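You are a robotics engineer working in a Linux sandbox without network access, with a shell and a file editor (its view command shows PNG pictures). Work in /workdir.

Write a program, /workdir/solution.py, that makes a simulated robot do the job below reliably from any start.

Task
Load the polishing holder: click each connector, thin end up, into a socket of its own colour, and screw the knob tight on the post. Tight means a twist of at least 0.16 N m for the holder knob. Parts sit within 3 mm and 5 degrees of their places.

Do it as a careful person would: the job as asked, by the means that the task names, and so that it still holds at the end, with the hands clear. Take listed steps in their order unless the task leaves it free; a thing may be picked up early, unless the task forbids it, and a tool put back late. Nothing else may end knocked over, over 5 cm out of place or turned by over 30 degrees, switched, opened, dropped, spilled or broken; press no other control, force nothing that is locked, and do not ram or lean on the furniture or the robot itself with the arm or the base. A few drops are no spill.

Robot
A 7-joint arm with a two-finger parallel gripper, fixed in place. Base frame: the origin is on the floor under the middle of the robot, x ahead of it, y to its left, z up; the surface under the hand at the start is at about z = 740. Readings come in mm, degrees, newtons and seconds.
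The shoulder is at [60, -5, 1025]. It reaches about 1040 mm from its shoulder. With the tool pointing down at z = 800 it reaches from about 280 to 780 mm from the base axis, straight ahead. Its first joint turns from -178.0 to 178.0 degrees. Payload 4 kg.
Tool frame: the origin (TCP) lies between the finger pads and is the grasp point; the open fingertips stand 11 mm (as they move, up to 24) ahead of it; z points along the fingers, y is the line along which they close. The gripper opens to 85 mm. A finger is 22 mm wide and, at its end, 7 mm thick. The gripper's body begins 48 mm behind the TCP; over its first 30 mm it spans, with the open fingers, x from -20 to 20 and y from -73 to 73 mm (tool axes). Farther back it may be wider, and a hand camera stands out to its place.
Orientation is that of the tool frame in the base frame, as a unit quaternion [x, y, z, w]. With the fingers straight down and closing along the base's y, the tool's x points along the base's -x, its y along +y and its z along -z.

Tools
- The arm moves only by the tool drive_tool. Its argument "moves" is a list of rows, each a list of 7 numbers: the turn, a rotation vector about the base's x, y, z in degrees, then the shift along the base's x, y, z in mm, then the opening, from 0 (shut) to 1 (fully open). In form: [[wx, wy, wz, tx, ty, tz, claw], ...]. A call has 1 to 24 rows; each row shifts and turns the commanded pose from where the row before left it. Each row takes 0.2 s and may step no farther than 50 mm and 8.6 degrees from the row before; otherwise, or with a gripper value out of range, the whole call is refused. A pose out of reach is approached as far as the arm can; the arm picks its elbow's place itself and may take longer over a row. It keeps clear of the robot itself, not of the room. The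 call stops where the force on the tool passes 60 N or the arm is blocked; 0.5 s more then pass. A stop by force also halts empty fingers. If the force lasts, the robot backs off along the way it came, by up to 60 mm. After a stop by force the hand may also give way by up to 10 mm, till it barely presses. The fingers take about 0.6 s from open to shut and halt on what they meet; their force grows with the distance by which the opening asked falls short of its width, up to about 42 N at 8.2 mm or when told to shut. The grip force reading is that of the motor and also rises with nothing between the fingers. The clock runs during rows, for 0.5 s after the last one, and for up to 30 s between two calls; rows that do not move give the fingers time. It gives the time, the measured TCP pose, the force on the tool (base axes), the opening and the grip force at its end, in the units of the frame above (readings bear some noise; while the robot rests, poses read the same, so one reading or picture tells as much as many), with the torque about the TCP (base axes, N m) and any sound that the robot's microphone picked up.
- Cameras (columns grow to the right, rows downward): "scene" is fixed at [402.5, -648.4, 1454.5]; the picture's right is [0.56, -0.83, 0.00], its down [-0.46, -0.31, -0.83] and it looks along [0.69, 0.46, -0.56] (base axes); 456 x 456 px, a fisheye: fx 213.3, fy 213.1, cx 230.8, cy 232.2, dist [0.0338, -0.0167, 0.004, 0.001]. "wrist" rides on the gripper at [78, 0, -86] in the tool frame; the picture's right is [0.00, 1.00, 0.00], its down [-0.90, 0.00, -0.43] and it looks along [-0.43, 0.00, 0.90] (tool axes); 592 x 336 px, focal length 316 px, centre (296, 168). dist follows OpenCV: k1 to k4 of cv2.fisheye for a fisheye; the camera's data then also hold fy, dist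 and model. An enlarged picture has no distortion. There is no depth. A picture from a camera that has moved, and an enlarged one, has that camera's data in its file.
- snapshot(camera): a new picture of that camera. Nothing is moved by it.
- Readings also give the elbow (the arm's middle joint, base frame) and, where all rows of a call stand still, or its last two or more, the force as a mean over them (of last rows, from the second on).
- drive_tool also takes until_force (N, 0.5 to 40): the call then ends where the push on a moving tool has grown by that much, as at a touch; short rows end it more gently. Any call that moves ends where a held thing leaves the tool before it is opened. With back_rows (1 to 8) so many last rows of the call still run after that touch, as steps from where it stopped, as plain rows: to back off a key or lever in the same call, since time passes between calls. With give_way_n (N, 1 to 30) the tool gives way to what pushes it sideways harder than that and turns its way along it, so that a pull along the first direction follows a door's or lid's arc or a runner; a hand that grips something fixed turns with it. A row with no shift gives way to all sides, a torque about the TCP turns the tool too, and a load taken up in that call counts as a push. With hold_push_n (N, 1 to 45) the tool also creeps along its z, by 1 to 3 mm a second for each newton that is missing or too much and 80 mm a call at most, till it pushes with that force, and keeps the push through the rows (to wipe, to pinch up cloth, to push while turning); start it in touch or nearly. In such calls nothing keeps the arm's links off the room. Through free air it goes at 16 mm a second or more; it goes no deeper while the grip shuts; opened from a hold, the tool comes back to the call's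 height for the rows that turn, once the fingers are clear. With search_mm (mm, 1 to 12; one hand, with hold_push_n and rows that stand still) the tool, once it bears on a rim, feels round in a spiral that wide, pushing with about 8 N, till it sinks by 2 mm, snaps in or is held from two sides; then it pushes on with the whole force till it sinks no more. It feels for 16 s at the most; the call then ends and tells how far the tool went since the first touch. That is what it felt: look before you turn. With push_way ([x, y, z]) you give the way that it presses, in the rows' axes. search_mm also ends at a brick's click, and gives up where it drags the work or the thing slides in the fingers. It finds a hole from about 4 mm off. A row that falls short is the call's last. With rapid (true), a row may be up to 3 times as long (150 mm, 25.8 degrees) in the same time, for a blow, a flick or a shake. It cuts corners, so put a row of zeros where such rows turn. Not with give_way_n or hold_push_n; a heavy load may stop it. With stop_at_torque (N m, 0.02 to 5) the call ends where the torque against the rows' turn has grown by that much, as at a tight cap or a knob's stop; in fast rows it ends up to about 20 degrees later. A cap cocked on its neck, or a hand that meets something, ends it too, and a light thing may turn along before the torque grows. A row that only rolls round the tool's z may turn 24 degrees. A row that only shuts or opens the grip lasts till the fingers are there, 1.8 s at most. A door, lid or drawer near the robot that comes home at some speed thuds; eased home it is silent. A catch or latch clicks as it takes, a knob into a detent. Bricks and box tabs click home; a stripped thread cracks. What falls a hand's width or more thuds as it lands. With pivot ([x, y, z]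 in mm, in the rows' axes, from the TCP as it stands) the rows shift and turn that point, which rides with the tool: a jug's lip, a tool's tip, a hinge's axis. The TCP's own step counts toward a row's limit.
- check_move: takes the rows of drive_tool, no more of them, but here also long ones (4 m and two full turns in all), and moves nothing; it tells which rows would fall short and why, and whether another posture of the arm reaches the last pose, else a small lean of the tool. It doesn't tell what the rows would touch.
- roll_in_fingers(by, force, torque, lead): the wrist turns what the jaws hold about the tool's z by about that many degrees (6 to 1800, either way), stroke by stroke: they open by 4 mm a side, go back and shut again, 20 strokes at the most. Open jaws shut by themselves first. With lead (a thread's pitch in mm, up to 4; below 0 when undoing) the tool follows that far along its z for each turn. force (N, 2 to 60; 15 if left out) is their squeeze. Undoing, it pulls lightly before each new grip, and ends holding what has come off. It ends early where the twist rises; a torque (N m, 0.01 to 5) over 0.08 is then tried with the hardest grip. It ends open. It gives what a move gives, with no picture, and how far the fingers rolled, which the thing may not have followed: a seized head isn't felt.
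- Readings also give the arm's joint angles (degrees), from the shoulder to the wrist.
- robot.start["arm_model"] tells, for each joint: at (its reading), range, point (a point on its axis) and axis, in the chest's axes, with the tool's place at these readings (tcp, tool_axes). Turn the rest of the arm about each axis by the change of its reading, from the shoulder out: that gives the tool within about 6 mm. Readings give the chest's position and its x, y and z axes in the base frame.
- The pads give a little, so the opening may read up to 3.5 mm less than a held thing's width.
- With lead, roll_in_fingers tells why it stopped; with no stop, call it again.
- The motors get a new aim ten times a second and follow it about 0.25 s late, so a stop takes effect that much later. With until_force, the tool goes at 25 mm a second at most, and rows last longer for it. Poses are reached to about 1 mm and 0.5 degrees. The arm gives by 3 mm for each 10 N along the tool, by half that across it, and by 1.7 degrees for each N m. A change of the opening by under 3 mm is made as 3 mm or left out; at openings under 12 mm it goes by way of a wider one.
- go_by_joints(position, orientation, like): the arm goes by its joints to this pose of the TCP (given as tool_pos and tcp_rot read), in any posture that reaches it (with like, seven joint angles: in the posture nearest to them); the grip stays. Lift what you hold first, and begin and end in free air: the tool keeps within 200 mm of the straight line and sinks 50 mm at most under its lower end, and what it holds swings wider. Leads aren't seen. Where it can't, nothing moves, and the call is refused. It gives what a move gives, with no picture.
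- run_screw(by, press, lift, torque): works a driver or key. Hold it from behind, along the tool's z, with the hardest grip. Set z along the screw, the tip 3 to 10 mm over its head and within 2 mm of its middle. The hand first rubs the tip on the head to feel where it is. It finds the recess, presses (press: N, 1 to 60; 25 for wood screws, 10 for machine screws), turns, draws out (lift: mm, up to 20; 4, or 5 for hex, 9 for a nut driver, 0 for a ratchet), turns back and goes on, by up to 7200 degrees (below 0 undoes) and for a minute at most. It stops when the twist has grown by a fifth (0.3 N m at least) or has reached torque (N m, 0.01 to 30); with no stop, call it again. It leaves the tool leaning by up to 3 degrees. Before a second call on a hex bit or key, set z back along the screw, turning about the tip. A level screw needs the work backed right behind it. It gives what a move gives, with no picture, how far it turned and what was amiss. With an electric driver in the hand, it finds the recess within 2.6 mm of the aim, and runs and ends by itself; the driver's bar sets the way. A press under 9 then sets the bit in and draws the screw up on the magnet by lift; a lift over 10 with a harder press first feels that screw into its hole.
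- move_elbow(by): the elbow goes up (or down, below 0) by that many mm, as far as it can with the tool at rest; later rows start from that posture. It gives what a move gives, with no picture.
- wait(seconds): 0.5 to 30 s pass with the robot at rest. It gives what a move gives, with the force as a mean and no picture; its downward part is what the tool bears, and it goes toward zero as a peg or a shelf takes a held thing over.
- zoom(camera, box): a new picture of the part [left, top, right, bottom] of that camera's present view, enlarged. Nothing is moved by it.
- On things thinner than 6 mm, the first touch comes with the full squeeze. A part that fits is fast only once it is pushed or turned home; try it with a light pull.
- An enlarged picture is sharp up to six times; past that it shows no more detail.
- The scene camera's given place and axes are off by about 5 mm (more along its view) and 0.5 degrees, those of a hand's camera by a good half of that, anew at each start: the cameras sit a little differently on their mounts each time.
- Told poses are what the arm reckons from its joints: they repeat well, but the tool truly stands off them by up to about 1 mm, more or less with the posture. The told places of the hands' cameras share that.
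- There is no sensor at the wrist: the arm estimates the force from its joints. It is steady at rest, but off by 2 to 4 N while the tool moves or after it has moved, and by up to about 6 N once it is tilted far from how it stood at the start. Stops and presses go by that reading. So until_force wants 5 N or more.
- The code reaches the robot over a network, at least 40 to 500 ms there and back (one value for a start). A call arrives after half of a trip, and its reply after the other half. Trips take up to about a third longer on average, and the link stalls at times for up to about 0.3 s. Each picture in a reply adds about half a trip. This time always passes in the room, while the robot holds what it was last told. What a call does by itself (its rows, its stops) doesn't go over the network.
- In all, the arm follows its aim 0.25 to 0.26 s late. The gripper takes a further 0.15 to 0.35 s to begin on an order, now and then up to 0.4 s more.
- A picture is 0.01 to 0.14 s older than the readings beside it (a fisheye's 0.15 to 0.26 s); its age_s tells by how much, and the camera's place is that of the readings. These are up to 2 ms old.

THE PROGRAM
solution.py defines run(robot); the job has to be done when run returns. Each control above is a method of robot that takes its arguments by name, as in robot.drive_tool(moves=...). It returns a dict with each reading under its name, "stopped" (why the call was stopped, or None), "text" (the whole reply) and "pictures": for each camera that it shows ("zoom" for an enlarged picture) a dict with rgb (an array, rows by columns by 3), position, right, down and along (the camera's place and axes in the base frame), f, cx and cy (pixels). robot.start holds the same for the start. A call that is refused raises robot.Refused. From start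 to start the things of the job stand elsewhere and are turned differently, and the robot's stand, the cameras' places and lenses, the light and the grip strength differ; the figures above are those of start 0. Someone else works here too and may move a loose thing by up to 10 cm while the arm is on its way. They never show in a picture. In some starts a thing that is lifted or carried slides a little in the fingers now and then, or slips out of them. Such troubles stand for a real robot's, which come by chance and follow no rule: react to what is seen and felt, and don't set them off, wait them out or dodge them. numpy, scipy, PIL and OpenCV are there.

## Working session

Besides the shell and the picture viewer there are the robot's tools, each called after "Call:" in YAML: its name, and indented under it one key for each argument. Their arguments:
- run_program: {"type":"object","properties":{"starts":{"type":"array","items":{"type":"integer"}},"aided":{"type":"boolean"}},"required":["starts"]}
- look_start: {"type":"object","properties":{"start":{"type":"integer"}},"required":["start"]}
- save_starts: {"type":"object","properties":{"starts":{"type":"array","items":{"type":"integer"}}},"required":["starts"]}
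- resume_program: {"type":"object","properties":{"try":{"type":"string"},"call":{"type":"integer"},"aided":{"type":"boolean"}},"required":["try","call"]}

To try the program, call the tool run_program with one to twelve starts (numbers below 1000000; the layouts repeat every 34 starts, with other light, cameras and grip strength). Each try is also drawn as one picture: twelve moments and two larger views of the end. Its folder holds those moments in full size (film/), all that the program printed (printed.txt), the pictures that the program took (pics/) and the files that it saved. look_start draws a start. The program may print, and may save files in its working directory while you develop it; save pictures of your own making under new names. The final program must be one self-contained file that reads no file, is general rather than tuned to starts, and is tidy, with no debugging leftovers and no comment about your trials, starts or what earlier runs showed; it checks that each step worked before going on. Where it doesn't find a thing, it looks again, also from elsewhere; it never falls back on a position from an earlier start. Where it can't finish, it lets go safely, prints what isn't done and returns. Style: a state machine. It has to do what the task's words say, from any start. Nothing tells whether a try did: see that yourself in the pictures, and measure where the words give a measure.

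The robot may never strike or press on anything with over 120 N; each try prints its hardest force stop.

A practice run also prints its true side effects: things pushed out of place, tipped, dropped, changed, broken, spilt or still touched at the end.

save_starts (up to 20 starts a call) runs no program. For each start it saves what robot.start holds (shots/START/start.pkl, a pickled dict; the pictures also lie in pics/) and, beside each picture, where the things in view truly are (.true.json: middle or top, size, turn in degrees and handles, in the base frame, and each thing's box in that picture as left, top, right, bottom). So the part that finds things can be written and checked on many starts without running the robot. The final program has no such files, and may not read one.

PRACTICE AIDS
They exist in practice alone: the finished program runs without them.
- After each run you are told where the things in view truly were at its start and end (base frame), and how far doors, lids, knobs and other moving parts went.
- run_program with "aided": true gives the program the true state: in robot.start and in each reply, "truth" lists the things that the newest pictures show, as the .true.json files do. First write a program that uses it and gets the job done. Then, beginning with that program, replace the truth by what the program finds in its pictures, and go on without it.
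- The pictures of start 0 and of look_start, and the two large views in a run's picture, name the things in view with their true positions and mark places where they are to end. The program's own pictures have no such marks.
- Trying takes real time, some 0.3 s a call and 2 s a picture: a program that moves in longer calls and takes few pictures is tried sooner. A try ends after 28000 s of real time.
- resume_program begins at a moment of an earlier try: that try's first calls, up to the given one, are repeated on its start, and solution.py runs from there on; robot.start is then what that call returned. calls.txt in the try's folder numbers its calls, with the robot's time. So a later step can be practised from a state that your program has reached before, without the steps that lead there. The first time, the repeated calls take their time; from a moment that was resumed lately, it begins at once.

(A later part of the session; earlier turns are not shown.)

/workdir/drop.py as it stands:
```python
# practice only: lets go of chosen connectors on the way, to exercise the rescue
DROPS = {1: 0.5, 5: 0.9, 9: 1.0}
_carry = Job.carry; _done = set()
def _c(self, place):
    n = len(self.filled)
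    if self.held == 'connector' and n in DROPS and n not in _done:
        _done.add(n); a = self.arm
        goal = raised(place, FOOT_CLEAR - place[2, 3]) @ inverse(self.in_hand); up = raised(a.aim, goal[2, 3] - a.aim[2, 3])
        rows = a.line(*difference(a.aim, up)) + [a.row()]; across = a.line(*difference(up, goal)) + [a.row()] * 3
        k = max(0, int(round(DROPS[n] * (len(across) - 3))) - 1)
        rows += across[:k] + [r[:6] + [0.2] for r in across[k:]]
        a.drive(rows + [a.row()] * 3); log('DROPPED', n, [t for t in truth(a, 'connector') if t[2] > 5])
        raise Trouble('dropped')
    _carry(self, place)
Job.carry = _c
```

```bash
cd /workdir && wc -l vision.py arm.py job.py dev.py drop.py && cat vision.py
```

```text
  596 vision.py
  163 arm.py
  658 job.py
   50 dev.py
   15 drop.py
 1482 total
import itertools

import cv2
import numpy as np
from scipy import ndimage
from scipy.optimize import least_squares
from scipy.spatial.transform import Rotation

# Sizes in mm. A part's x points away from the robot, its y along the line on
# which the fingers close, its z up.
TABLE_Z = 740.0
RING = 48.0 * np.array([[np.cos(a), np.sin(a), 0.0] for a in np.radians(np.arange(0, 360, 30))])
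SOCKET = np.array([6.86, 7.70, 8.72])     # half length, half width, height
HOLDER_PLATE = np.array([66.0, 66.0, 18.0])
HOLDER_FLOOR = HOLDER_PLATE[2]            # socket floors over the table
POST_SHOULDER, POST_TOP = 36.1, 47.0      # over the socket floors
SLOTS = np.array([[0.0, 32.0 * (i - 2.5), 0.0] for i in range(6)])
POCKET = np.array([7.0, 7.84, 8.7])
RACK_PLATE = np.array([24.75, 97.75, 8.0])
BODY = np.array([3.65, 4.5, 25.2])
BOOT_RADII, CONNECTOR_LENGTH = (3.55, 2.15), 49.3
BOOT_RINGS = np.array([34.4, 38.0, 41.5, 45.1])
KNOB_RADIUS, KNOB_FLUTE = 15.35, 0.55
KNOB_HUB, KNOB_HEIGHT = 14.5, 28.0
THREAD_START, THREAD_PITCH = 43.7, 1.25

FULL_OPENING = 85.0
UPPER_ARM, FOREARM, WRIST_TO_TCP = 421.0, 314.0, 310.0


# ---------------------------------------------------------------- geometry

def turn(axis, degrees):
    return Rotation.from_euler(axis, degrees, degrees=True).as_matrix()


def frame(position=(0, 0, 0), rotation=np.eye(3)):
    pose = np.eye(4)
    pose[:3, :3], pose[:3, 3] = rotation, position
    return pose


def twist(step):
    """The pose given by a shift and a rotation vector in degrees."""
    return frame(step[:3], Rotation.from_rotvec(step[3:6], degrees=True).as_matrix())


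def stepped(steps, points):
    """The points as moved by each of several twists."""
    spins = Rotation.from_rotvec(steps[:, 3:], degrees=True).as_matrix()
    return np.einsum('kij,nj->kni', spins, points) + steps[:, None, :3]


def standing(position, yaw):
    return frame(position, turn('z', yaw))


def apply(pose, points):
    return np.asarray(points, float) @ pose[:3, :3].T + pose[:3, 3]


def inverse(pose):
    return np.linalg.inv(pose)


def yaw_of(pose):
    return np.degrees(np.arctan2(-pose[0, 1], pose[1, 1]))


def bearing_of(pose):
    return np.degrees(np.arctan2(pose[1, 3], pose[0, 3]))


def hand_yaw(tool):
    return np.degrees(np.arctan2(tool[0, 1], -tool[1, 1]))


def difference(start, goal):
    """Shift and rotation vector (degrees) from one pose to another, in base axes."""
    spin = Rotation.from_matrix(goal[:3, :3] @ start[:3, :3].T).as_rotvec(degrees=True)
    return goal[:3, 3] - start[:3, 3], spin


def moved(pose, shift, spin):
    return frame(pose[:3, 3] + shift, Rotation.from_rotvec(spin, degrees=True).as_matrix() @ pose[:3, :3])


def raised(pose, height):
    return frame((0, 0, height)) @ pose


def hand_axes(yaw, tilt):
    """Fingers down and leaning outward by tilt, with the camera on the outer side."""
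    return turn('z', yaw) @ turn('y', -tilt) @ np.diag([1.0, -1.0, -1.0])


def fingertip(opening):
    """How far the fingertips stand ahead of the TCP."""
    return np.sqrt(57.0 ** 2 - (opening / 2 - 5) ** 2) - 32.8


# ------------------------------------------------------------ part outlines

def block(foot, size):
    """Low and high corner of a block with this half length, half width and height."""
    return np.array([foot - size * [1, 1, 0], foot + size])


def block_edges(corners, eye, spacing=3.0, creases=False):
    """Points on a block's outline as seen from eye, each with its edge's direction."""
    faces = np.array([eye < corners[0], eye > corners[1]])
    rows = []
    for axis, a, b in itertools.product(range(3), (0, 1), (0, 1)):
        i, j = (axis + 1) % 3, (axis + 2) % 3
        seen = int(faces[a, i]) + int(faces[b, j])
        if seen == 1 or (seen == 2 and creases):
            low, high = corners[:, axis]
            count = max(2, int((high - low) / spacing))
            edge = np.zeros((count, 6))
            edge[:, axis] = np.linspace(low + 1.2, high - 1.2, count)
            edge[:, i], edge[:, j], edge[:, 3 + axis] = corners[a, i], corners[b, j], 1
            rows.append(edge)
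    return np.vstack(rows)


def arc_edges(radius, height, angles):
    c, s, zero = np.cos(angles), np.sin(angles), 0 * angles
    return np.c_[radius * c, radius * s, zero + height, -s, c, zero]


def connector_blocks(foot):
    boot = np.array([BOOT_RADII[0] - 0.3, BOOT_RADII[0] - 0.3, CONNECTOR_LENGTH])
    return [block(foot, BODY), block(foot, boot)]


def hidden(points, eye, blocks, shrink=0.05):
    """Which points lie behind one of the blocks."""
    blocks = np.array(blocks)
    way = eye - points
    way = np.where(abs(way) < 1e-9, 1e-9, way)[:, None]
    low = (blocks[None, :, 0] + shrink - points[:, None]) / way
    high = (blocks[None, :, 1] - shrink - points[:, None]) / way
    enter, leave = np.minimum(low, high).max(2), np.maximum(low, high).min(2)
    return (leave > np.maximum(enter, 0)).any(1)


def distance_to(points, blocks):
    """How far each point is from the nearest block; below zero inside one."""
    blocks = np.array(blocks)
    outside = np.maximum(blocks[None, :, 0] - points[:, None], points[:, None] - blocks[None, :, 1])
    return (np.linalg.norm(np.maximum(outside, 0), axis=2) + np.minimum(outside.max(2), 0)).min(1)


def holder_blocks(filled):
    blocks = [block(place, SOCKET) for place in RING] + [block(np.zeros(3), np.array([7, 7, POST_TOP]))]
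    return blocks + [part for socket in filled for part in connector_blocks(RING[socket])]


def rack_blocks(filled):
    blocks = [block(place, POCKET) for place in SLOTS]
    return blocks + [part for slot in filled for part in connector_blocks(SLOTS[slot])]


def plate_block(size):
    return block(np.array([0, 0, -size[2]]), size)


def knob_blocks():
    return [block(np.zeros(3), np.array([KNOB_RADIUS + KNOB_FLUTE] * 2 + [KNOB_HEIGHT]))]


def holder_outline(eye, filled=()):
    edges = np.vstack([block_edges(block(place, SOCKET), eye) for place in RING])
    return edges[~hidden(edges[:, :3], eye, holder_blocks(filled))]


def rack_outline(eye):
    rim = block_edges(plate_block(RACK_PLATE), eye, spacing=6.0)
    edges = np.vstack([block_edges(block(place, POCKET), eye) for place in SLOTS] + [rim[rim[:, 2] > -0.1]])
    return edges[~hidden(edges[:, :3], eye, rack_blocks(range(len(SLOTS))))]


def connector_outline(eye):
    body = block_edges(block(np.zeros(3), BODY), eye, spacing=1.0, creases=True)
    heights = np.linspace(BODY[2], CONNECTOR_LENGTH, 9)
    radii = np.linspace(*BOOT_RADII, 9)
    boot = [block(np.array([0, 0, z]), np.array([r, r, 3.0])) for z, r in zip(heights[:-1], radii)]
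    side = np.array([-eye[1], eye[0], 0]) / np.hypot(eye[0], eye[1])
    flanks = [[*(sign * r * side + [0, 0, z]), 0, 0, 1]
              for z, r in zip(heights[2:-1], radii[2:-1]) for sign in (-1, 1)]
    tip = arc_edges(radii[-1], heights[-1], np.linspace(0, 2 * np.pi, 16, endpoint=False))
    return np.vstack([body[~hidden(body[:, :3], eye, boot)], flanks, tip])


def held_outline(eye):
    """What shows of a connector between the pads: its bevelled foot and its boot."""
    foot = [[BODY[0], y, 1.5, 0, 1, 0] for y in np.linspace(-3, 3, 12)]
    sides = [[BODY[0] - 0.3, y * (BODY[1] - 0.15), z, 0, 0, 1] for y in (-1, 1) for z in (3.5, 5, 6.5)]
    edges = connector_outline(eye)
    rings = [arc_edges(np.interp(z, (BODY[2], CONNECTOR_LENGTH), BOOT_RADII), z, np.radians([-35, 0, 35]))
             for z in np.r_[BOOT_RINGS - 0.4, BOOT_RINGS + 0.4]]
    return np.vstack([foot, foot, sides, edges[edges[:, 2] > BODY[2] + 1], *rings])


def knob_outline(eye):
    angles = np.radians(np.arange(0, 360, 3.75))
    radii = KNOB_RADIUS + KNOB_FLUTE * np.cos(12 * angles)
    facing = np.cos(angles) * eye[0] + np.sin(angles) * eye[1] > KNOB_RADIUS
    edges = arc_edges(radii, np.where(facing, KNOB_HUB, KNOB_HEIGHT - 2), angles)
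    edges[:, 3:5] = (np.roll(edges[:, :2], -1, 0) - np.roll(edges[:, :2], 1, 0)) / 2
    return edges


def finger_blocks(opening):
    """Pads, links and knuckles, in the tool frame."""
    tip, inner = fingertip(opening), opening / 2
    blocks = []
    for low, high in (([-11, inner, tip - 45], [11, inner + 6.5, tip]),
                      ([-8, inner, tip - 45], [8, inner + 13, tip - 5]),
                      ([-19, inner, -70], [19, inner + 19, tip - 42]),
                      ([-14, inner, -70], [14, inner + 55, tip - 45])):
        corners = np.array([low, high], float)
        blocks += [corners, np.sort(corners * [1, -1, 1], axis=0)]
    return blocks


def hand_points(opening):
    """Points all over the fingers and the camera's housing, in the tool frame."""
    points = []
    for corners in finger_blocks(opening) + [np.array([[35, -25, -105], [100, 25, -70]])]:
        spacing = 4.0 if corners[1, 2] > 0 else 6.0
        lines = [np.linspace(low, high, int(np.ceil((high - low) / spacing)) + 1) for low, high in corners.T]
        grid = np.stack(np.meshgrid(*lines), -1).reshape(-1, 3)
        points.append(grid[(grid[:, None] == corners).any((1, 2))])
    return np.vstack(points)


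def behind(points, eye, things, margin=1.0):
    """Which points are hidden by things, each given as a pose and its blocks."""
    covered = np.zeros(len(points), bool)
    for pose, blocks in things:
        covered |= hidden(apply(inverse(pose), points), apply(inverse(pose), eye), blocks, -margin)
    return covered


def gaps(points, things):
    return np.min([distance_to(apply(inverse(pose), points), blocks) for pose, blocks in things], axis=0)


# ------------------------------------------------------------------ pictures

# Colours as (log green/red, log blue/green) under white light.
HUES = {'blue': (0.55, 0.75), 'teal': (0.75, 0.0), 'beige': (-0.12, -0.27),
        'grey': (0.0, 0.0), 'table': (0.27, -0.16)}
COLOURS = ('blue', 'beige', 'teal')


def hue(rgb):
    return np.diff(np.log(np.asarray(rgb, np.float32) + 4), axis=-1)


def name_hues(hues, names=tuple(HUES)):
    distances = np.linalg.norm(hues[..., None, :] - np.array([HUES[name] for name in names]), axis=-1)
    return np.array(names)[distances.argmin(-1)]


class View:
    """A picture from the wrist camera, with the camera's and the hand's pose."""

    def __init__(self, picture, mount_error, tool, opening, cast=(0, 0)):
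        self.rgb = np.asarray(picture['rgb'])
        self.smooth = cv2.GaussianBlur(self.rgb.astype(np.float32), (0, 0), 0.9)
        axes = np.array([picture['right'], picture['down'], picture['along']]).T
        self.told = frame(picture['position'], Rotation.from_matrix(axes).as_matrix())
        self.camera = self.told @ mount_error
        self.focal = picture['f']
        self.centre = np.array([picture['cx'], picture['cy']]) - 0.5
        self.tool, self.opening, self.cast = tool, opening, cast

    @property
    def eye(self):
        return self.camera[:3, 3]

    def project(self, points):
        local = (points - self.eye) @ self.camera[:3, :3]
        return self.focal * local[..., :2] / np.maximum(local[..., 2:], 1.0) + self.centre

    def scale(self, point):
        """Pixels per mm at a point."""
        return self.focal / max(1.0, (point - self.eye) @ self.camera[:3, 2])

    def inside(self, pixels, margin=0.0):
        size = np.array(self.rgb.shape[1::-1])
        return ((pixels >= margin) & (pixels <= size - 1 - margin)).all(-1)

    def behind_hand(self, points, held=()):
        return behind(points, self.eye, [(self.tool, finger_blocks(self.opening)), *held], 1.8)

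    def sample(self, pixels, image=None):
        pixels = np.asarray(pixels, np.float32)
        flat = pixels.reshape(-1, pixels.shape[-2], 2)
        colours = cv2.remap(self.smooth if image is None else image, flat[..., 0], flat[..., 1],
                            cv2.INTER_LINEAR, borderMode=cv2.BORDER_REPLICATE)
        return colours.reshape(*pixels.shape[:-1], -1)

    def colour(self, points, names=tuple(HUES), held=()):
        """The colour that most of the points show; None if they can't be seen."""
        pixels = self.project(points)
        seen = self.inside(pixels, 2)
        if held is not None:
            seen &= ~self.behind_hand(points, held)
        if seen.mean() < 0.5:
            return None
        return str(name_hues(np.median(hue(self.sample(pixels[seen])), axis=0) - self.cast, names))

    def mask(self, colour, near):
        """Where a colour shows, without specks and with a boot's black rings filled in."""
        mask = (name_hues(hue(self.smooth) - self.cast) == colour).astype(np.float32)
        kernel = np.ones((2 * round(0.5 * self.scale(near)) + 1,) * 2, np.uint8)
        return cv2.morphologyEx(cv2.morphologyEx(mask, cv2.MORPH_CLOSE, kernel), cv2.MORPH_OPEN, kernel)

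    def normals(self, pose, edges):
        """Where the edges of a part at pose appear, and the way across them."""
        pixels = self.project(apply(pose, edges[:, :3]))
        along = self.project(apply(pose, edges[:, :3] + 0.1 * edges[:, 3:])) - pixels
        along /= np.linalg.norm(along, axis=1, keepdims=True) + 1e-9
        return pixels, along[:, ::-1] * [-1, 1]

    def contrast(self, pixels, normals):
        """Colour change per pixel across the edges."""
        return np.linalg.norm(self.sample(pixels + 0.5 * normals) - self.sample(pixels - 0.5 * normals), axis=-1)

    def nearest_edges(self, pixels, normals, reach):
        """The strongest edge within reach along each normal, and whether there is one."""
        steps = np.arange(-reach, reach + 0.01, 0.5)
        line = pixels[:, None] + normals[:, None] * steps[:, None]
        along = (normals[:, ::-1] * [1, -1])[:, None]
        change = sum(self.contrast(line + k * along, normals[:, None]) for k in (-1, 0, 1)) / 3
        before, here, after = change[:, :-2], change[:, 1:-1], change[:, 2:]
        peaks = here * (here >= before) * (here >= after) * (1 - 0.5 * (steps[1:-1] / reach) ** 2)
        pick = np.arange(len(pixels)), peaks.argmax(1)
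        curve = np.minimum(before[pick] - 2 * here[pick] + after[pick], -1e-6)
        offset = steps[1:-1][pick[1]] + np.clip(0.25 * (before[pick] - after[pick]) / curve, -0.5, 0.5)
        return pixels + normals * offset[:, None], (peaks[pick] > 2.5) & self.inside(pixels, 2)


class Fit:
    """A part's outline, matched to the edges in a view.

    freedom holds the expected error of the guess along and about the part's
    axes (mm, degrees); search is how far off it may be along them.
    """

    EDGE_NOISE = 0.15

    def __init__(self, view, outline, guess, freedom, search=(), held=None):
        self.view, self.outline, self.held = view, outline, held
        self.pose, self.match, self.count = guess, 0.0, 0
        self.scale = view.scale(guess[:3, 3])
        if len(self.visible_edges()) < 12:
            return
        step = self.coarse_step(search) if search else np.zeros(6)
        weight = 1 / np.maximum(freedom, 1e-3)
        for reach in (1.5, 1.0, 0.7, 0.5):
            self.pose = guess @ twist(step)
            edges = self.visible_edges()
            if len(edges) < 12:
                return
            pixels, normals = view.normals(self.pose, edges)
            found, good = view.nearest_edges(pixels, normals, max(2, round(reach * self.scale)))
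            self.points, self.found, self.across = edges[good, :3], found[good], normals[good]
            step = least_squares(lambda s: np.r_[self.costs(guess @ twist(s)), s * weight],
                                 step, x_scale=1 / weight, max_nfev=12).x
        self.pose, self.step = guess @ twist(step), step
        self.count = int((abs(self.errors(self.pose)) < max(0.35, 0.7 / self.scale)).sum())
        self.match = self.count / len(edges)

    def visible_edges(self):
        edges = self.outline(apply(inverse(self.pose), self.view.eye))
        points = apply(self.pose, edges[:, :3])
        seen = self.view.inside(self.view.project(points), 3)
        if self.held is not None:
            seen &= ~self.view.behind_hand(points, self.held)
        return edges[seen]

    def coarse_step(self, search):
        """The step on a grid, given as (axis, range, spacing), that lays the outline on the most contrast."""
        edges = self.visible_edges()
        edges = edges[::max(1, len(edges) // 150)]
        _, normals = self.view.normals(self.pose, edges)
        grids = [np.arange(-span, span + 1e-6, spacing) for _, span, spacing in search]
        steps = np.zeros((np.prod([len(grid) for grid in grids]), 6))
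        steps[:, [axis for axis, _, _ in search]] = list(itertools.product(*grids))
        pixels = self.view.project(apply(self.pose, stepped(steps, edges[:, :3])))
        contrast = self.view.contrast(pixels, normals * max(1.0, 0.7 * self.scale))
        return steps[np.minimum(contrast, 30).mean(1).argmax()]

    def errors(self, pose):
        """Distances in mm between the outline at pose and the edges found."""
        return ((self.view.project(apply(pose, self.points)) - self.found) * self.across).sum(1) / self.scale

    def costs(self, pose):
        errors = self.errors(pose) / max(self.EDGE_NOISE, 0.3 / self.scale)
        return np.sign(errors) * np.sqrt(np.log1p(errors ** 2))


ON_TABLE = np.array([10, 10, 3, 0, 0, 10.0])
LEVEL = np.array([10, 10, 0, 0, 0, 10.0])
NEAR = [(0, 6, 0.75), (1, 6, 0.75)]
ROUGH = [(0, 16, 1), (1, 16, 1), (5, 8, 2)]


def fit_held_connector(view, guess, colour):
    """Finds where the connector's colour begins and ends between the pads, then fits its edges."""
    mask = view.mask(colour, guess[:3, 3])
    foot, tip = np.array([BODY[0], 0, 1.5]), np.array([-BOOT_RADII[1], 0, CONNECTOR_LENGTH])
    beyond = np.linspace((0.3, 0, 0), (2, 0, 0), 6)
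    inside = [np.linspace(foot - beyond[0], (0, 0, CONNECTOR_LENGTH), 40), foot - beyond, tip + beyond]
    steps = np.array([(x, 0, 0, 0, pitch, 0) for x in np.arange(-10, 10.1, 0.4) for pitch in np.arange(-25, 25.1, 0.5)])
    shares = [view.sample(view.project(apply(guess, stepped(steps, points))), mask).mean((1, 2))
              for points in (*inside, foot + beyond, tip - beyond)]
    score = np.dot((4, 1, 1, -1, -1), shares) - 0.02 * abs(steps[:, 0]) - 0.01 * abs(steps[:, 4])
    return Fit(view, held_outline, guess @ twist(steps[score.argmax()]), np.array([2, 1, 0, 0.7, 3, 0]),
               [(0, 0.75, 0.25), (1, 1, 0.25), (3, 1, 1), (4, 1.5, 0.5)])


def calibrate(fits):
    """The error of the camera's mount, from fits of one part in several views."""
    mount_spread = np.array([3, 3, 3, 0.3, 0.3, 0.3])
    first = fits[0].pose

    def residuals(x):
        part = first @ standing(x[6:9], x[9])
        arm_errors = x[10:].reshape(-1, 3)
        costs = []
        for fit, arm_error in zip(fits, arm_errors):
            fit.view.camera = frame(arm_error) @ fit.view.told @ twist(x[:6])
            costs.append(fit.errors(part) / 0.2)
        return np.r_[np.concatenate(costs), x[:6] / mount_spread, x[10:] / 0.2,
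                     (part[2, 3] - TABLE_Z - HOLDER_FLOOR) / 0.5]

    x = least_squares(residuals, np.zeros(10 + 3 * len(fits))).x
    x = least_squares(residuals, x, loss='soft_l1').x
    return x[:6], first @ standing(x[6:9], x[9]), abs(x[10:]).max()


class TopView:
    """A picture redrawn as a map of a level plane, for finding parts anywhere in it."""

    CELL = 2.0

    def __init__(self, view, height):
        x, y = np.meshgrid(np.arange(250, 1000, self.CELL), np.arange(-520, 620, self.CELL), indexing='ij')
        self.points = np.stack([x, y, 0 * x + height], -1)
        pixels = view.project(self.points)
        self.seen = view.inside(pixels).astype(np.float32)
        self.seen[self.seen > 0] = ~view.behind_hand(self.points[self.seen > 0])
        rgb = view.sample(pixels)
        hues, light = hue(rgb), np.log(rgb.mean(-1) + 4)
        table = self.seen > 0
        for width in (0.4, 0.2, 0.1):
            table_hue = np.median(hues[table], axis=0)
            table = (self.seen > 0) & (np.linalg.norm(hues - table_hue, axis=-1) < width)
        self.hues, self.cast = hues, table_hue - HUES['table']
        self.light = light - np.median(light[table])
        self.names = name_hues(hues - self.cast)
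        self.table = (np.linalg.norm(hues - table_hue, axis=-1) < 0.13) & (abs(self.light + 0.15) < 0.65)
        self.dark = ~self.table & (self.light < 0.05) & ((self.names == 'grey') | (self.light < -0.8))

    def share(self, feature, region, yaw, reach):
        """For each place, the share of a region around it, turned by yaw, that has a feature."""
        steps = np.arange(-reach, reach + 1e-6, self.CELL)
        grid = np.stack(np.meshgrid(steps, steps, indexing='ij'), -1) @ turn('z', yaw)[:2, :2]
        kernel = region(grid[..., 0], grid[..., 1]).astype(np.float32)
        kernel /= kernel.sum()
        total, seen = (cv2.filter2D(image, -1, kernel, borderType=cv2.BORDER_CONSTANT)
                       for image in (feature * self.seen, self.seen))
        return total / np.maximum(seen, 0.75)

    def peaks(self, score, yaws, least, apart):
        """Poses at which score(yaw) peaks, best first, at least apart along their x or y."""
        scores = np.array([score(yaw) for yaw in yaws])
        best, found = scores.max(0), []
        while best.max() > least:
            cell = np.unravel_index(best.argmax(), best.shape)
            found.append(standing(self.points[cell], yaws[scores[:, cell[0], cell[1]].argmax()]))
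            best[(abs(apply(inverse(found[-1]), self.points)[..., :2]) < apart).all(-1)] = 0
        return found


def spot_holders(view):
    top = TopView(view, TABLE_Z + HOLDER_FLOOR + 5)
    coloured = np.isin(top.names, ('blue', 'teal')) & (top.light > -1.2)

    def sockets(x, y):
        return np.any([np.maximum(abs(x - a), abs(y - b)) < 7 for a, b, _ in RING], axis=0)

    def plate(x, y):
        return (np.maximum(abs(x), abs(y)) < 64) & (abs(x) + abs(y) < 112)

    def around(x, y):
        return abs(np.maximum(abs(x), abs(y)) - 74) < 5

    def score(yaw):
        ring = top.share(coloured, sockets, yaw, 62)
        ring -= top.share(coloured, lambda x, y: plate(x, y) & ~sockets(x, y), yaw, 80)
        shape = top.share(~top.table, plate, yaw, 80) * top.share(top.table, around, yaw, 110)
        return shape * (1 + np.clip(ring, 0, 1))

    return [raised(pose, -5) for pose in top.peaks(score, np.arange(-45, 45, 3.0), 0.55, (100, 100))]


def spot_racks(view):
    top = TopView(view, TABLE_Z + RACK_PLATE[2] - 2)

    def plate(x, y):
        return (abs(abs(x) - 17) < 6) & (abs(y) < 96)

    def sides(x, y):
        return (abs(abs(x) - 33) < 4) & (abs(y) < 96)

    def ends(x, y):
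        return (abs(x) < 24) & (abs(abs(y) - 106) < 5)

    def score(yaw):
        border = 0.7 * top.share(top.table, sides, yaw, 106) + 0.3 * top.share(top.table, ends, yaw, 114)
        return top.share(top.dark, plate, yaw, 102) * border

    return [raised(pose, 2) for pose in top.peaks(score, np.arange(-90, 90, 3.0), 0.35, (45, 150))]


def spot_knobs(view):
    top = TopView(view, TABLE_Z + 21)

    def score(yaw):
        return (top.share(top.dark, lambda x, y: np.hypot(x, y) < 15, yaw, 16) ** 2
                * top.share(top.table, lambda x, y: abs(np.hypot(x, y) - 24) < 4, yaw, 28))

    return [raised(pose, -21) for pose in top.peaks(score, [0.0], 0.3, (25, 25))]


def spot_strays(view, colour, known):
    """Middles of the patches of a colour that are about a connector's size and none of the known things."""
    top = TopView(view, TABLE_Z + 12)
    patch = (name_hues(top.hues - view.cast) == colour) & (top.seen > 0)
    patch[patch] = ~behind(top.points[patch], view.eye, known, 3.0)
    labels, count = ndimage.label(ndimage.binary_dilation(ndimage.binary_opening(patch, np.ones((2, 2))), iterations=2))
    patches = [top.points[patch & (labels == label + 1)] for label in range(count)]
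    return [points.mean(0) for points in patches if len(points) >= 10 and np.ptp(points, axis=0).max() < 75]


def carve_connector(views, colour, near, things):
    """Foot and direction of a connector, from the space that has its colour in all views."""
    cell = 1.25
    grid = np.moveaxis(np.mgrid[-50:50:cell, -50:50:cell, 0.5:80:cell], 0, -1) + (*near[:2], TABLE_Z)
    shows = np.array([view.sample(view.project(grid), view.mask(colour, near))[..., 0] > 0.5 for view in views])
    solid = shows.sum(0) >= 3
    points, shows = grid[solid], shows[:, solid]
    seen = np.array([view.inside(view.project(points)) & ~view.behind_hand(points, things) for view in views])
    solid[solid] = ((shows & seen).sum(0) >= 2) & ~(seen & ~shows).any(0) & (gaps(points, things) > 0.5)
    labels, count = ndimage.label(ndimage.binary_dilation(solid, iterations=2))
    if solid.sum() * cell ** 3 < 400:
        return None
    points = grid[solid & (labels == np.bincount(labels[solid]).argmax())]
    middle = points.mean(0)
    way = np.linalg.svd(points - middle, full_matrices=False)[2][0]
    low, high = np.percentile((points - middle) @ way, (0.5, 99.5))
    if not 30 < high - low < 65:
        return None
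    if -low > high:
        way, low, high = -way, -high, -low
    return middle + way * (low + high - CONNECTOR_LENGTH) / 2, way


def spot_beds(views):
    """Places with room to lay a connector down, boot along their x, and to stand it up."""
    tops = [TopView(view, TABLE_Z) for view in views]
    bare = np.any([top.table & (top.seen > 0) for top in tops], axis=0)
    top = tops[0]
    top.seen[:] = 1
    bare = ndimage.binary_closing(bare, np.ones((3, 3)))

    def room(x, y):
        return (x > -230) & (x < 140) & (abs(y) < 65)

    def margin(x, y):
        return (x > -260) & (x < 170) & (abs(y) < 100)

    beds = []
    for yaw in range(-135, 136, 15):
        score = (top.share(bare, room, yaw, 280) - 1) * 30 + top.share(bare, margin, yaw, 280)
        beds += [(value, standing(place, yaw))
                 for value, place in zip(score[::10, ::10].flat, top.points[::10, ::10].reshape(-1, 3)) if value > 0]
    return [bed for _, bed in sorted(beds, key=lambda bed: -bed[0])]
```

```bash
cd /workdir && cat arm.py && cat dev.py drop.py build.sh t2.py
```

```text
# ----------------------------------------------------------------------- arm

class Trouble(Exception):
    """A step did not work."""


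class Arm:
    """Moves, pictures and readings; aim is the pose that the arm was last told."""

    POSTURE = [0, 20, 0, 90, 0, 70, 0]

    def __init__(self, robot):
        self.robot = robot
        self.reading = robot.start
        self.aim = self.tool
        self.asked_opening = FULL_OPENING
        self.shoulder = np.add(robot.start['chest position'], robot.start['arm_model']['point'][1])
        self.mount_error, self.cast = np.eye(4), np.zeros(2)
        self.lens = View(robot.start['pictures']['wrist'], np.eye(4), self.tool, FULL_OPENING)
        self.mount = inverse(self.tool) @ self.lens.told

    @property
    def tool(self):
        return frame(self.reading['tool_pos'], Rotation.from_quat(self.reading['tcp_rot']).as_matrix())

    @property
    def opening(self):
        return self.reading['grip_width']

    @property
    def force(self):
        return np.array(self.reading.get('mean force', self.reading['ft_force']), float)

    @property
    def torque(self):
        return self.reading['wrist_torque'][2]

    def heard(self, *sounds):
        lines = [line for line in self.reading['text'].split('\n') if line.startswith('heard')]
        return any(sound in line for sound in sounds for line in lines)

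    def strain(self, pose):
        """Zero for an easy pose; grows with the arm stretched or folded and its wrist straight or bent hard."""
        wrist = apply(pose, (0, 0, -WRIST_TO_TCP)) - self.shoulder
        reach = np.linalg.norm(wrist)
        fold = np.arccos(np.clip((FOREARM ** 2 + reach ** 2 - UPPER_ARM ** 2) / (2 * FOREARM * reach), -1, 1))
        forearm = (turn('z', np.degrees(np.arctan2(wrist[1], wrist[0])))
                   @ turn('y', np.degrees(fold - np.arcsin(wrist[2] / reach))))
        along, across, up = pose[:3, 2] @ forearm
        bend = np.degrees(np.arccos(along)) * (-1 if up > abs(across) else 1)
        return 3 * max(0, reach - 705, 310 - reach) + 2 * max(0, 22 - bend, bend - 105)

    def easiest_tilt(self, poses_at, tilts, liked):
        return min(tilts, key=lambda tilt: abs(tilt - liked) + sum(map(self.strain, poses_at(tilt))))

    def row(self, shift=(0, 0, 0), spin=(0, 0, 0)):
        return [float(v) for v in (*spin, *shift, self.asked_opening / FULL_OPENING)]

    def line(self, shift, spin=(0, 0, 0), stride=45.0):
        count = int(np.ceil(max(np.linalg.norm(shift) / stride, np.linalg.norm(spin) / 8.4, 1)))
        return [self.row(np.divide(shift, count), np.divide(spin, count))] * count

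    def drive(self, rows, **options):
        """Runs rows, in the 0.1 mm steps that the robot takes; returns why they were stopped, if they were."""
        rows = np.array(rows)
        rows[:, 3:6] = np.diff(np.round(np.cumsum(rows[:, 3:6], axis=0), 1), axis=0, prepend=0)
        for first in range(0, len(rows), 24):
            batch = rows[first:first + 24]
            self.reading = self.robot.drive_tool(moves=batch.tolist(), **options)
            if self.reading['stopped']:
                self.aim = self.tool
                break
            for row in batch:
                self.aim = moved(self.aim, row[3:6], row[:3])
        return self.reading['stopped']

    def touch_down(self, depth):
        """Straight down till something is touched, by this much at most."""
        start = self.aim
        touched = self.drive(self.line((0, 0, -depth), stride=2), until_force=5)
        if touched:
            self.aim = raised(start, self.tool[2, 3] - start[2, 3])
        return touched

    def unload(self):
        """Takes back the part of the way that the arm has given instead of gone."""
        self.drive(self.line(*difference(self.aim, self.tool)) + [self.row()] * 2)

    def steady_torque(self):
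        torques = []
        for _ in range(4):
            self.drive([self.row()])
            torques.append(self.torque)
        return np.mean(torques)

    def go(self, *poses, stride=45.0, **options):
        """Through free air, by straight lines through the poses."""
        for _ in range(2):
            rows, start = [], self.aim
            for pose in poses:
                rows += self.line(*difference(start, pose), stride) + [self.row()]
                start = pose
            stopped = self.drive(rows + [self.row()], **options)
            if stopped:
                raise Trouble(stopped)
            shift, spin = difference(self.aim, self.tool)
            if np.linalg.norm(shift) < 3 and np.linalg.norm(spin) < 2:
                self.aim = moved(self.aim, 0.3 * shift, 0.3 * spin)
                return
            self.aim, poses = self.tool, poses[-1:]
        raise Trouble('a pose is out of reach')

    def rise(self, height):
        """Straight up, if the TCP is lower than this."""
        if self.aim[2, 3] < height - 1:
            self.go(raised(self.aim, height - self.aim[2, 3]))

    def travel(self, pose, height):
        """Up to a height, across, and down to pose; the hand never turns by way of its back."""
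        start, end = (raised(end, max(0, height - end[2, 3])) for end in (self.aim, pose))
        yaws = hand_yaw(start), hand_yaw(end)
        halfway = frame((start[:3, 3] + end[:3, 3]) / 2, hand_axes(np.mean(yaws), 10))
        self.go(start, *([halfway] if abs(yaws[1] - yaws[0]) > 120 else []), end, pose)

    def take_posture(self, pose):
        self.reading = self.robot.go_by_joints(position=pose[:3, 3].tolist(), like=self.POSTURE,
                                               orientation=Rotation.from_matrix(pose[:3, :3]).as_quat().tolist())
        self.aim = self.tool

    def grip(self, opening):
        self.asked_opening = opening
        self.drive([self.row()] * 3)
        return self.opening

    def look(self, point=None, zoom=1.0):
        """A picture from the wrist, enlarged about a point if one is given."""
        if point is None:
            picture = self.robot.snapshot(camera='wrist')['pictures']['wrist']
        else:
            self.lens.camera = self.tool @ self.mount @ self.mount_error
            size = np.array(self.lens.rgb.shape[1::-1], float)
            half = size / zoom / 2
            middle = np.clip(self.lens.project(np.asarray(point)), half, size - half)
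            box = [float(v) for v in (*(middle - half), *(middle + half))]
            picture = self.robot.zoom(camera='wrist', box=box)['pictures']['zoom']
        return View(picture, self.mount_error, self.tool, self.opening, self.cast)

    def viewpoint(self, point, yaw, tilt, distance):
        """The tool pose from which the camera looks at a point, with a tilt near the one asked."""
        def pose_at(tilt):
            axes = hand_axes(yaw, tilt)
            return frame(point - axes @ apply(self.mount, (0, 0, distance)), axes)

        return pose_at(self.easiest_tilt(lambda t: [pose_at(t)], range(0, 50, 2), tilt))


def grasp_in_part(height, tilt, width):
    """The tool's pose in the frame of a part; the fingertips reach down to this height on it."""
    axes = hand_axes(0, tilt)
    middle = np.array([0, 0, height + 11 * np.sin(np.radians(abs(tilt)))])
    return frame(middle - axes[:, 2] * fingertip(width), axes)




np.set_printoptions(precision=2, suppress=True, linewidth=200)
import time as _time
def _fmt(v):
    if isinstance(v, Fit): return f'[#{v.id} {_fmt(v.pose)} m{v.match:.2f} n{v.count}]'
    if isinstance(v, np.ndarray) and v.shape == (4, 4): return '(%.1f %.1f %.1f y%.1f)' % (*v[:3, 3], yaw_of(v))
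    if isinstance(v, (list, tuple)) and v and all(isinstance(k, str) or k is None for k in v): return ''.join((k or '-')[:2].title() for k in v)
    if isinstance(v, list) and v and isinstance(v[0], float): return str([int(k) for k in v])
    return str(v)
_LOG = open('log.txt', 'w')
def log(*a):
    _LOG.write(' '.join(_fmt(v) for v in a) + '\n'); _LOG.flush()
def truth(arm, name):
    return [(t['centre'], t['yaw'], t['tilt']) for t in arm.robot.snapshot(camera='wrist').get('truth', []) if name in t['name']]
import pickle as _pickle
_KEEP = open('fits.pkl', 'wb'); _N = [0]
_fit_init = Fit.__init__
def _init(self, view, outline, guess, freedom, search=(), held=None):
    _fit_init(self, view, outline, guess, freedom, search, held)
    self.id = _N[0]; _N[0] += 1
    e = self.visible_edges()
    _pickle.dump(dict(id=self.id, kind=getattr(outline, '__name__', ''), jpg=cv2.imencode('.png', view.rgb)[1], told=view.told, camera=view.camera, focal=view.focal, centre=view.centre,
                      tool=view.tool, opening=view.opening, cast=view.cast, guess=guess, pose=self.pose, match=self.match, held=held,
                      model=view.project(apply(self.pose, e[:, :3])), found=getattr(self, 'found', np.zeros((0, 2)))), _KEEP); _KEEP.flush()
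Fit.__init__ = _init
class _Spy:
    def __init__(s, r): s.r, s.truth = r, r.start.get('truth', [])
    def __getattr__(s, k):
        f = getattr(s.r, k)
        if k not in ('zoom', 'snapshot'): return f
        def g(**kw):
            out = f(**kw); s.truth = out.get('truth', []); return out
        return g
_arm_init = Arm.__init__
def _ai(self, robot): _arm_init(self, _Spy(robot))
Arm.__init__ = _ai
def true_near(arm, pose, name, lift=24.6):
    T = [t for t in arm.robot.truth if name in t['name']]
    if not T: return ''
    t = min(T, key=lambda t: np.linalg.norm(t['centre'] - apply(pose, (0, 0, lift))))
    return f"true {apply(inverse(pose), t['centre']) - (0, 0, lift)} tilt {t['tilt']}"
_K = [0]
def keep(tag, *a):
    _K[0] += 1
    def small(v):
        if isinstance(v, list) and v and isinstance(v[0], View): return [small(k) for k in v]
        if isinstance(v, View): return dict(id=0, match=0, jpg=cv2.imencode('.png', v.rgb)[1], **{k: getattr(v, k) for k in ('told', 'camera', 'focal', 'centre', 'tool', 'opening', 'cast')})
        return v
    _pickle.dump([small(v) for v in a], open(f'{tag}{_K[0]}.pkl', 'wb')); log('kept', f'{tag}{_K[0]}')
# practice only: lets go of chosen connectors on the way, to exercise the rescue
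DROPS = {1: 0.5, 5: 0.9, 9: 1.0}
_carry = Job.carry; _done = set()
def _c(self, place):
    n = len(self.filled)
    if self.held == 'connector' and n in DROPS and n not in _done:
        _done.add(n); a = self.arm
        goal = raised(place, FOOT_CLEAR - place[2, 3]) @ inverse(self.in_hand); up = raised(a.aim, goal[2, 3] - a.aim[2, 3])
        rows = a.line(*difference(a.aim, up)) + [a.row()]; across = a.line(*difference(up, goal)) + [a.row()] * 3
        k = max(0, int(round(DROPS[n] * (len(across) - 3))) - 1)
        rows += across[:k] + [r[:6] + [0.2] for r in across[k:]]
        a.drive(rows + [a.row()] * 3); log('DROPPED', n, [t for t in truth(a, 'connector') if t[2] > 5])
        raise Trouble('dropped')
    _carry(self, place)
Job.carry = _c
#!/bin/bash
cd /workdir; cat vision.py arm.py job.py > solution_lib.py; cat solution_lib.py dev.py "$@" > solution.py; python3 -m py_compile solution.py
from show import *
from solution_lib import *
import time
np.set_printoptions(precision=2,suppress=True,linewidth=200)
out=[];t0=time.time();ims=[]
order=[0,1,11,2,10,3,9,4,8,5,7,6]
for run in sorted(glob.glob('runs/013*')+glob.glob('runs/015*')):
  k=0
  for d in load(run):
    if d['kind']=='held_outline':
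        col=['blue','teal','beige'][order[k]%3];k+=1; v=toview(d)
        f=fit_held_connector(v,d['guess'],col); r=inverse(d['guess'])@f.pose
        out.append([*r[:3,3],*Rotation.from_matrix(r[:3,:3]).as_rotvec(degrees=True),f.match])
        if abs(out[-1][0])>1 or abs(out[-1][4])>1 or f.match<.85:
            print(run,d['id'],np.array(out[-1])); d['model']=v.project(apply(f.pose,f.visible_edges()[:,:3])); d['found']=f.found; ims+=[draw(d,gain=1.6)[:,150:450],np.dstack([v.mask(col,d['guess'][:3,3])*255]*3).astype(np.uint8)[:,150:450]]
out=np.array(out); print(len(out),out.mean(0),out.std(0),out.min(0),out.max(0),time.time()-t0,sep='\n')
if ims: sheet(ims[:18],6)
```

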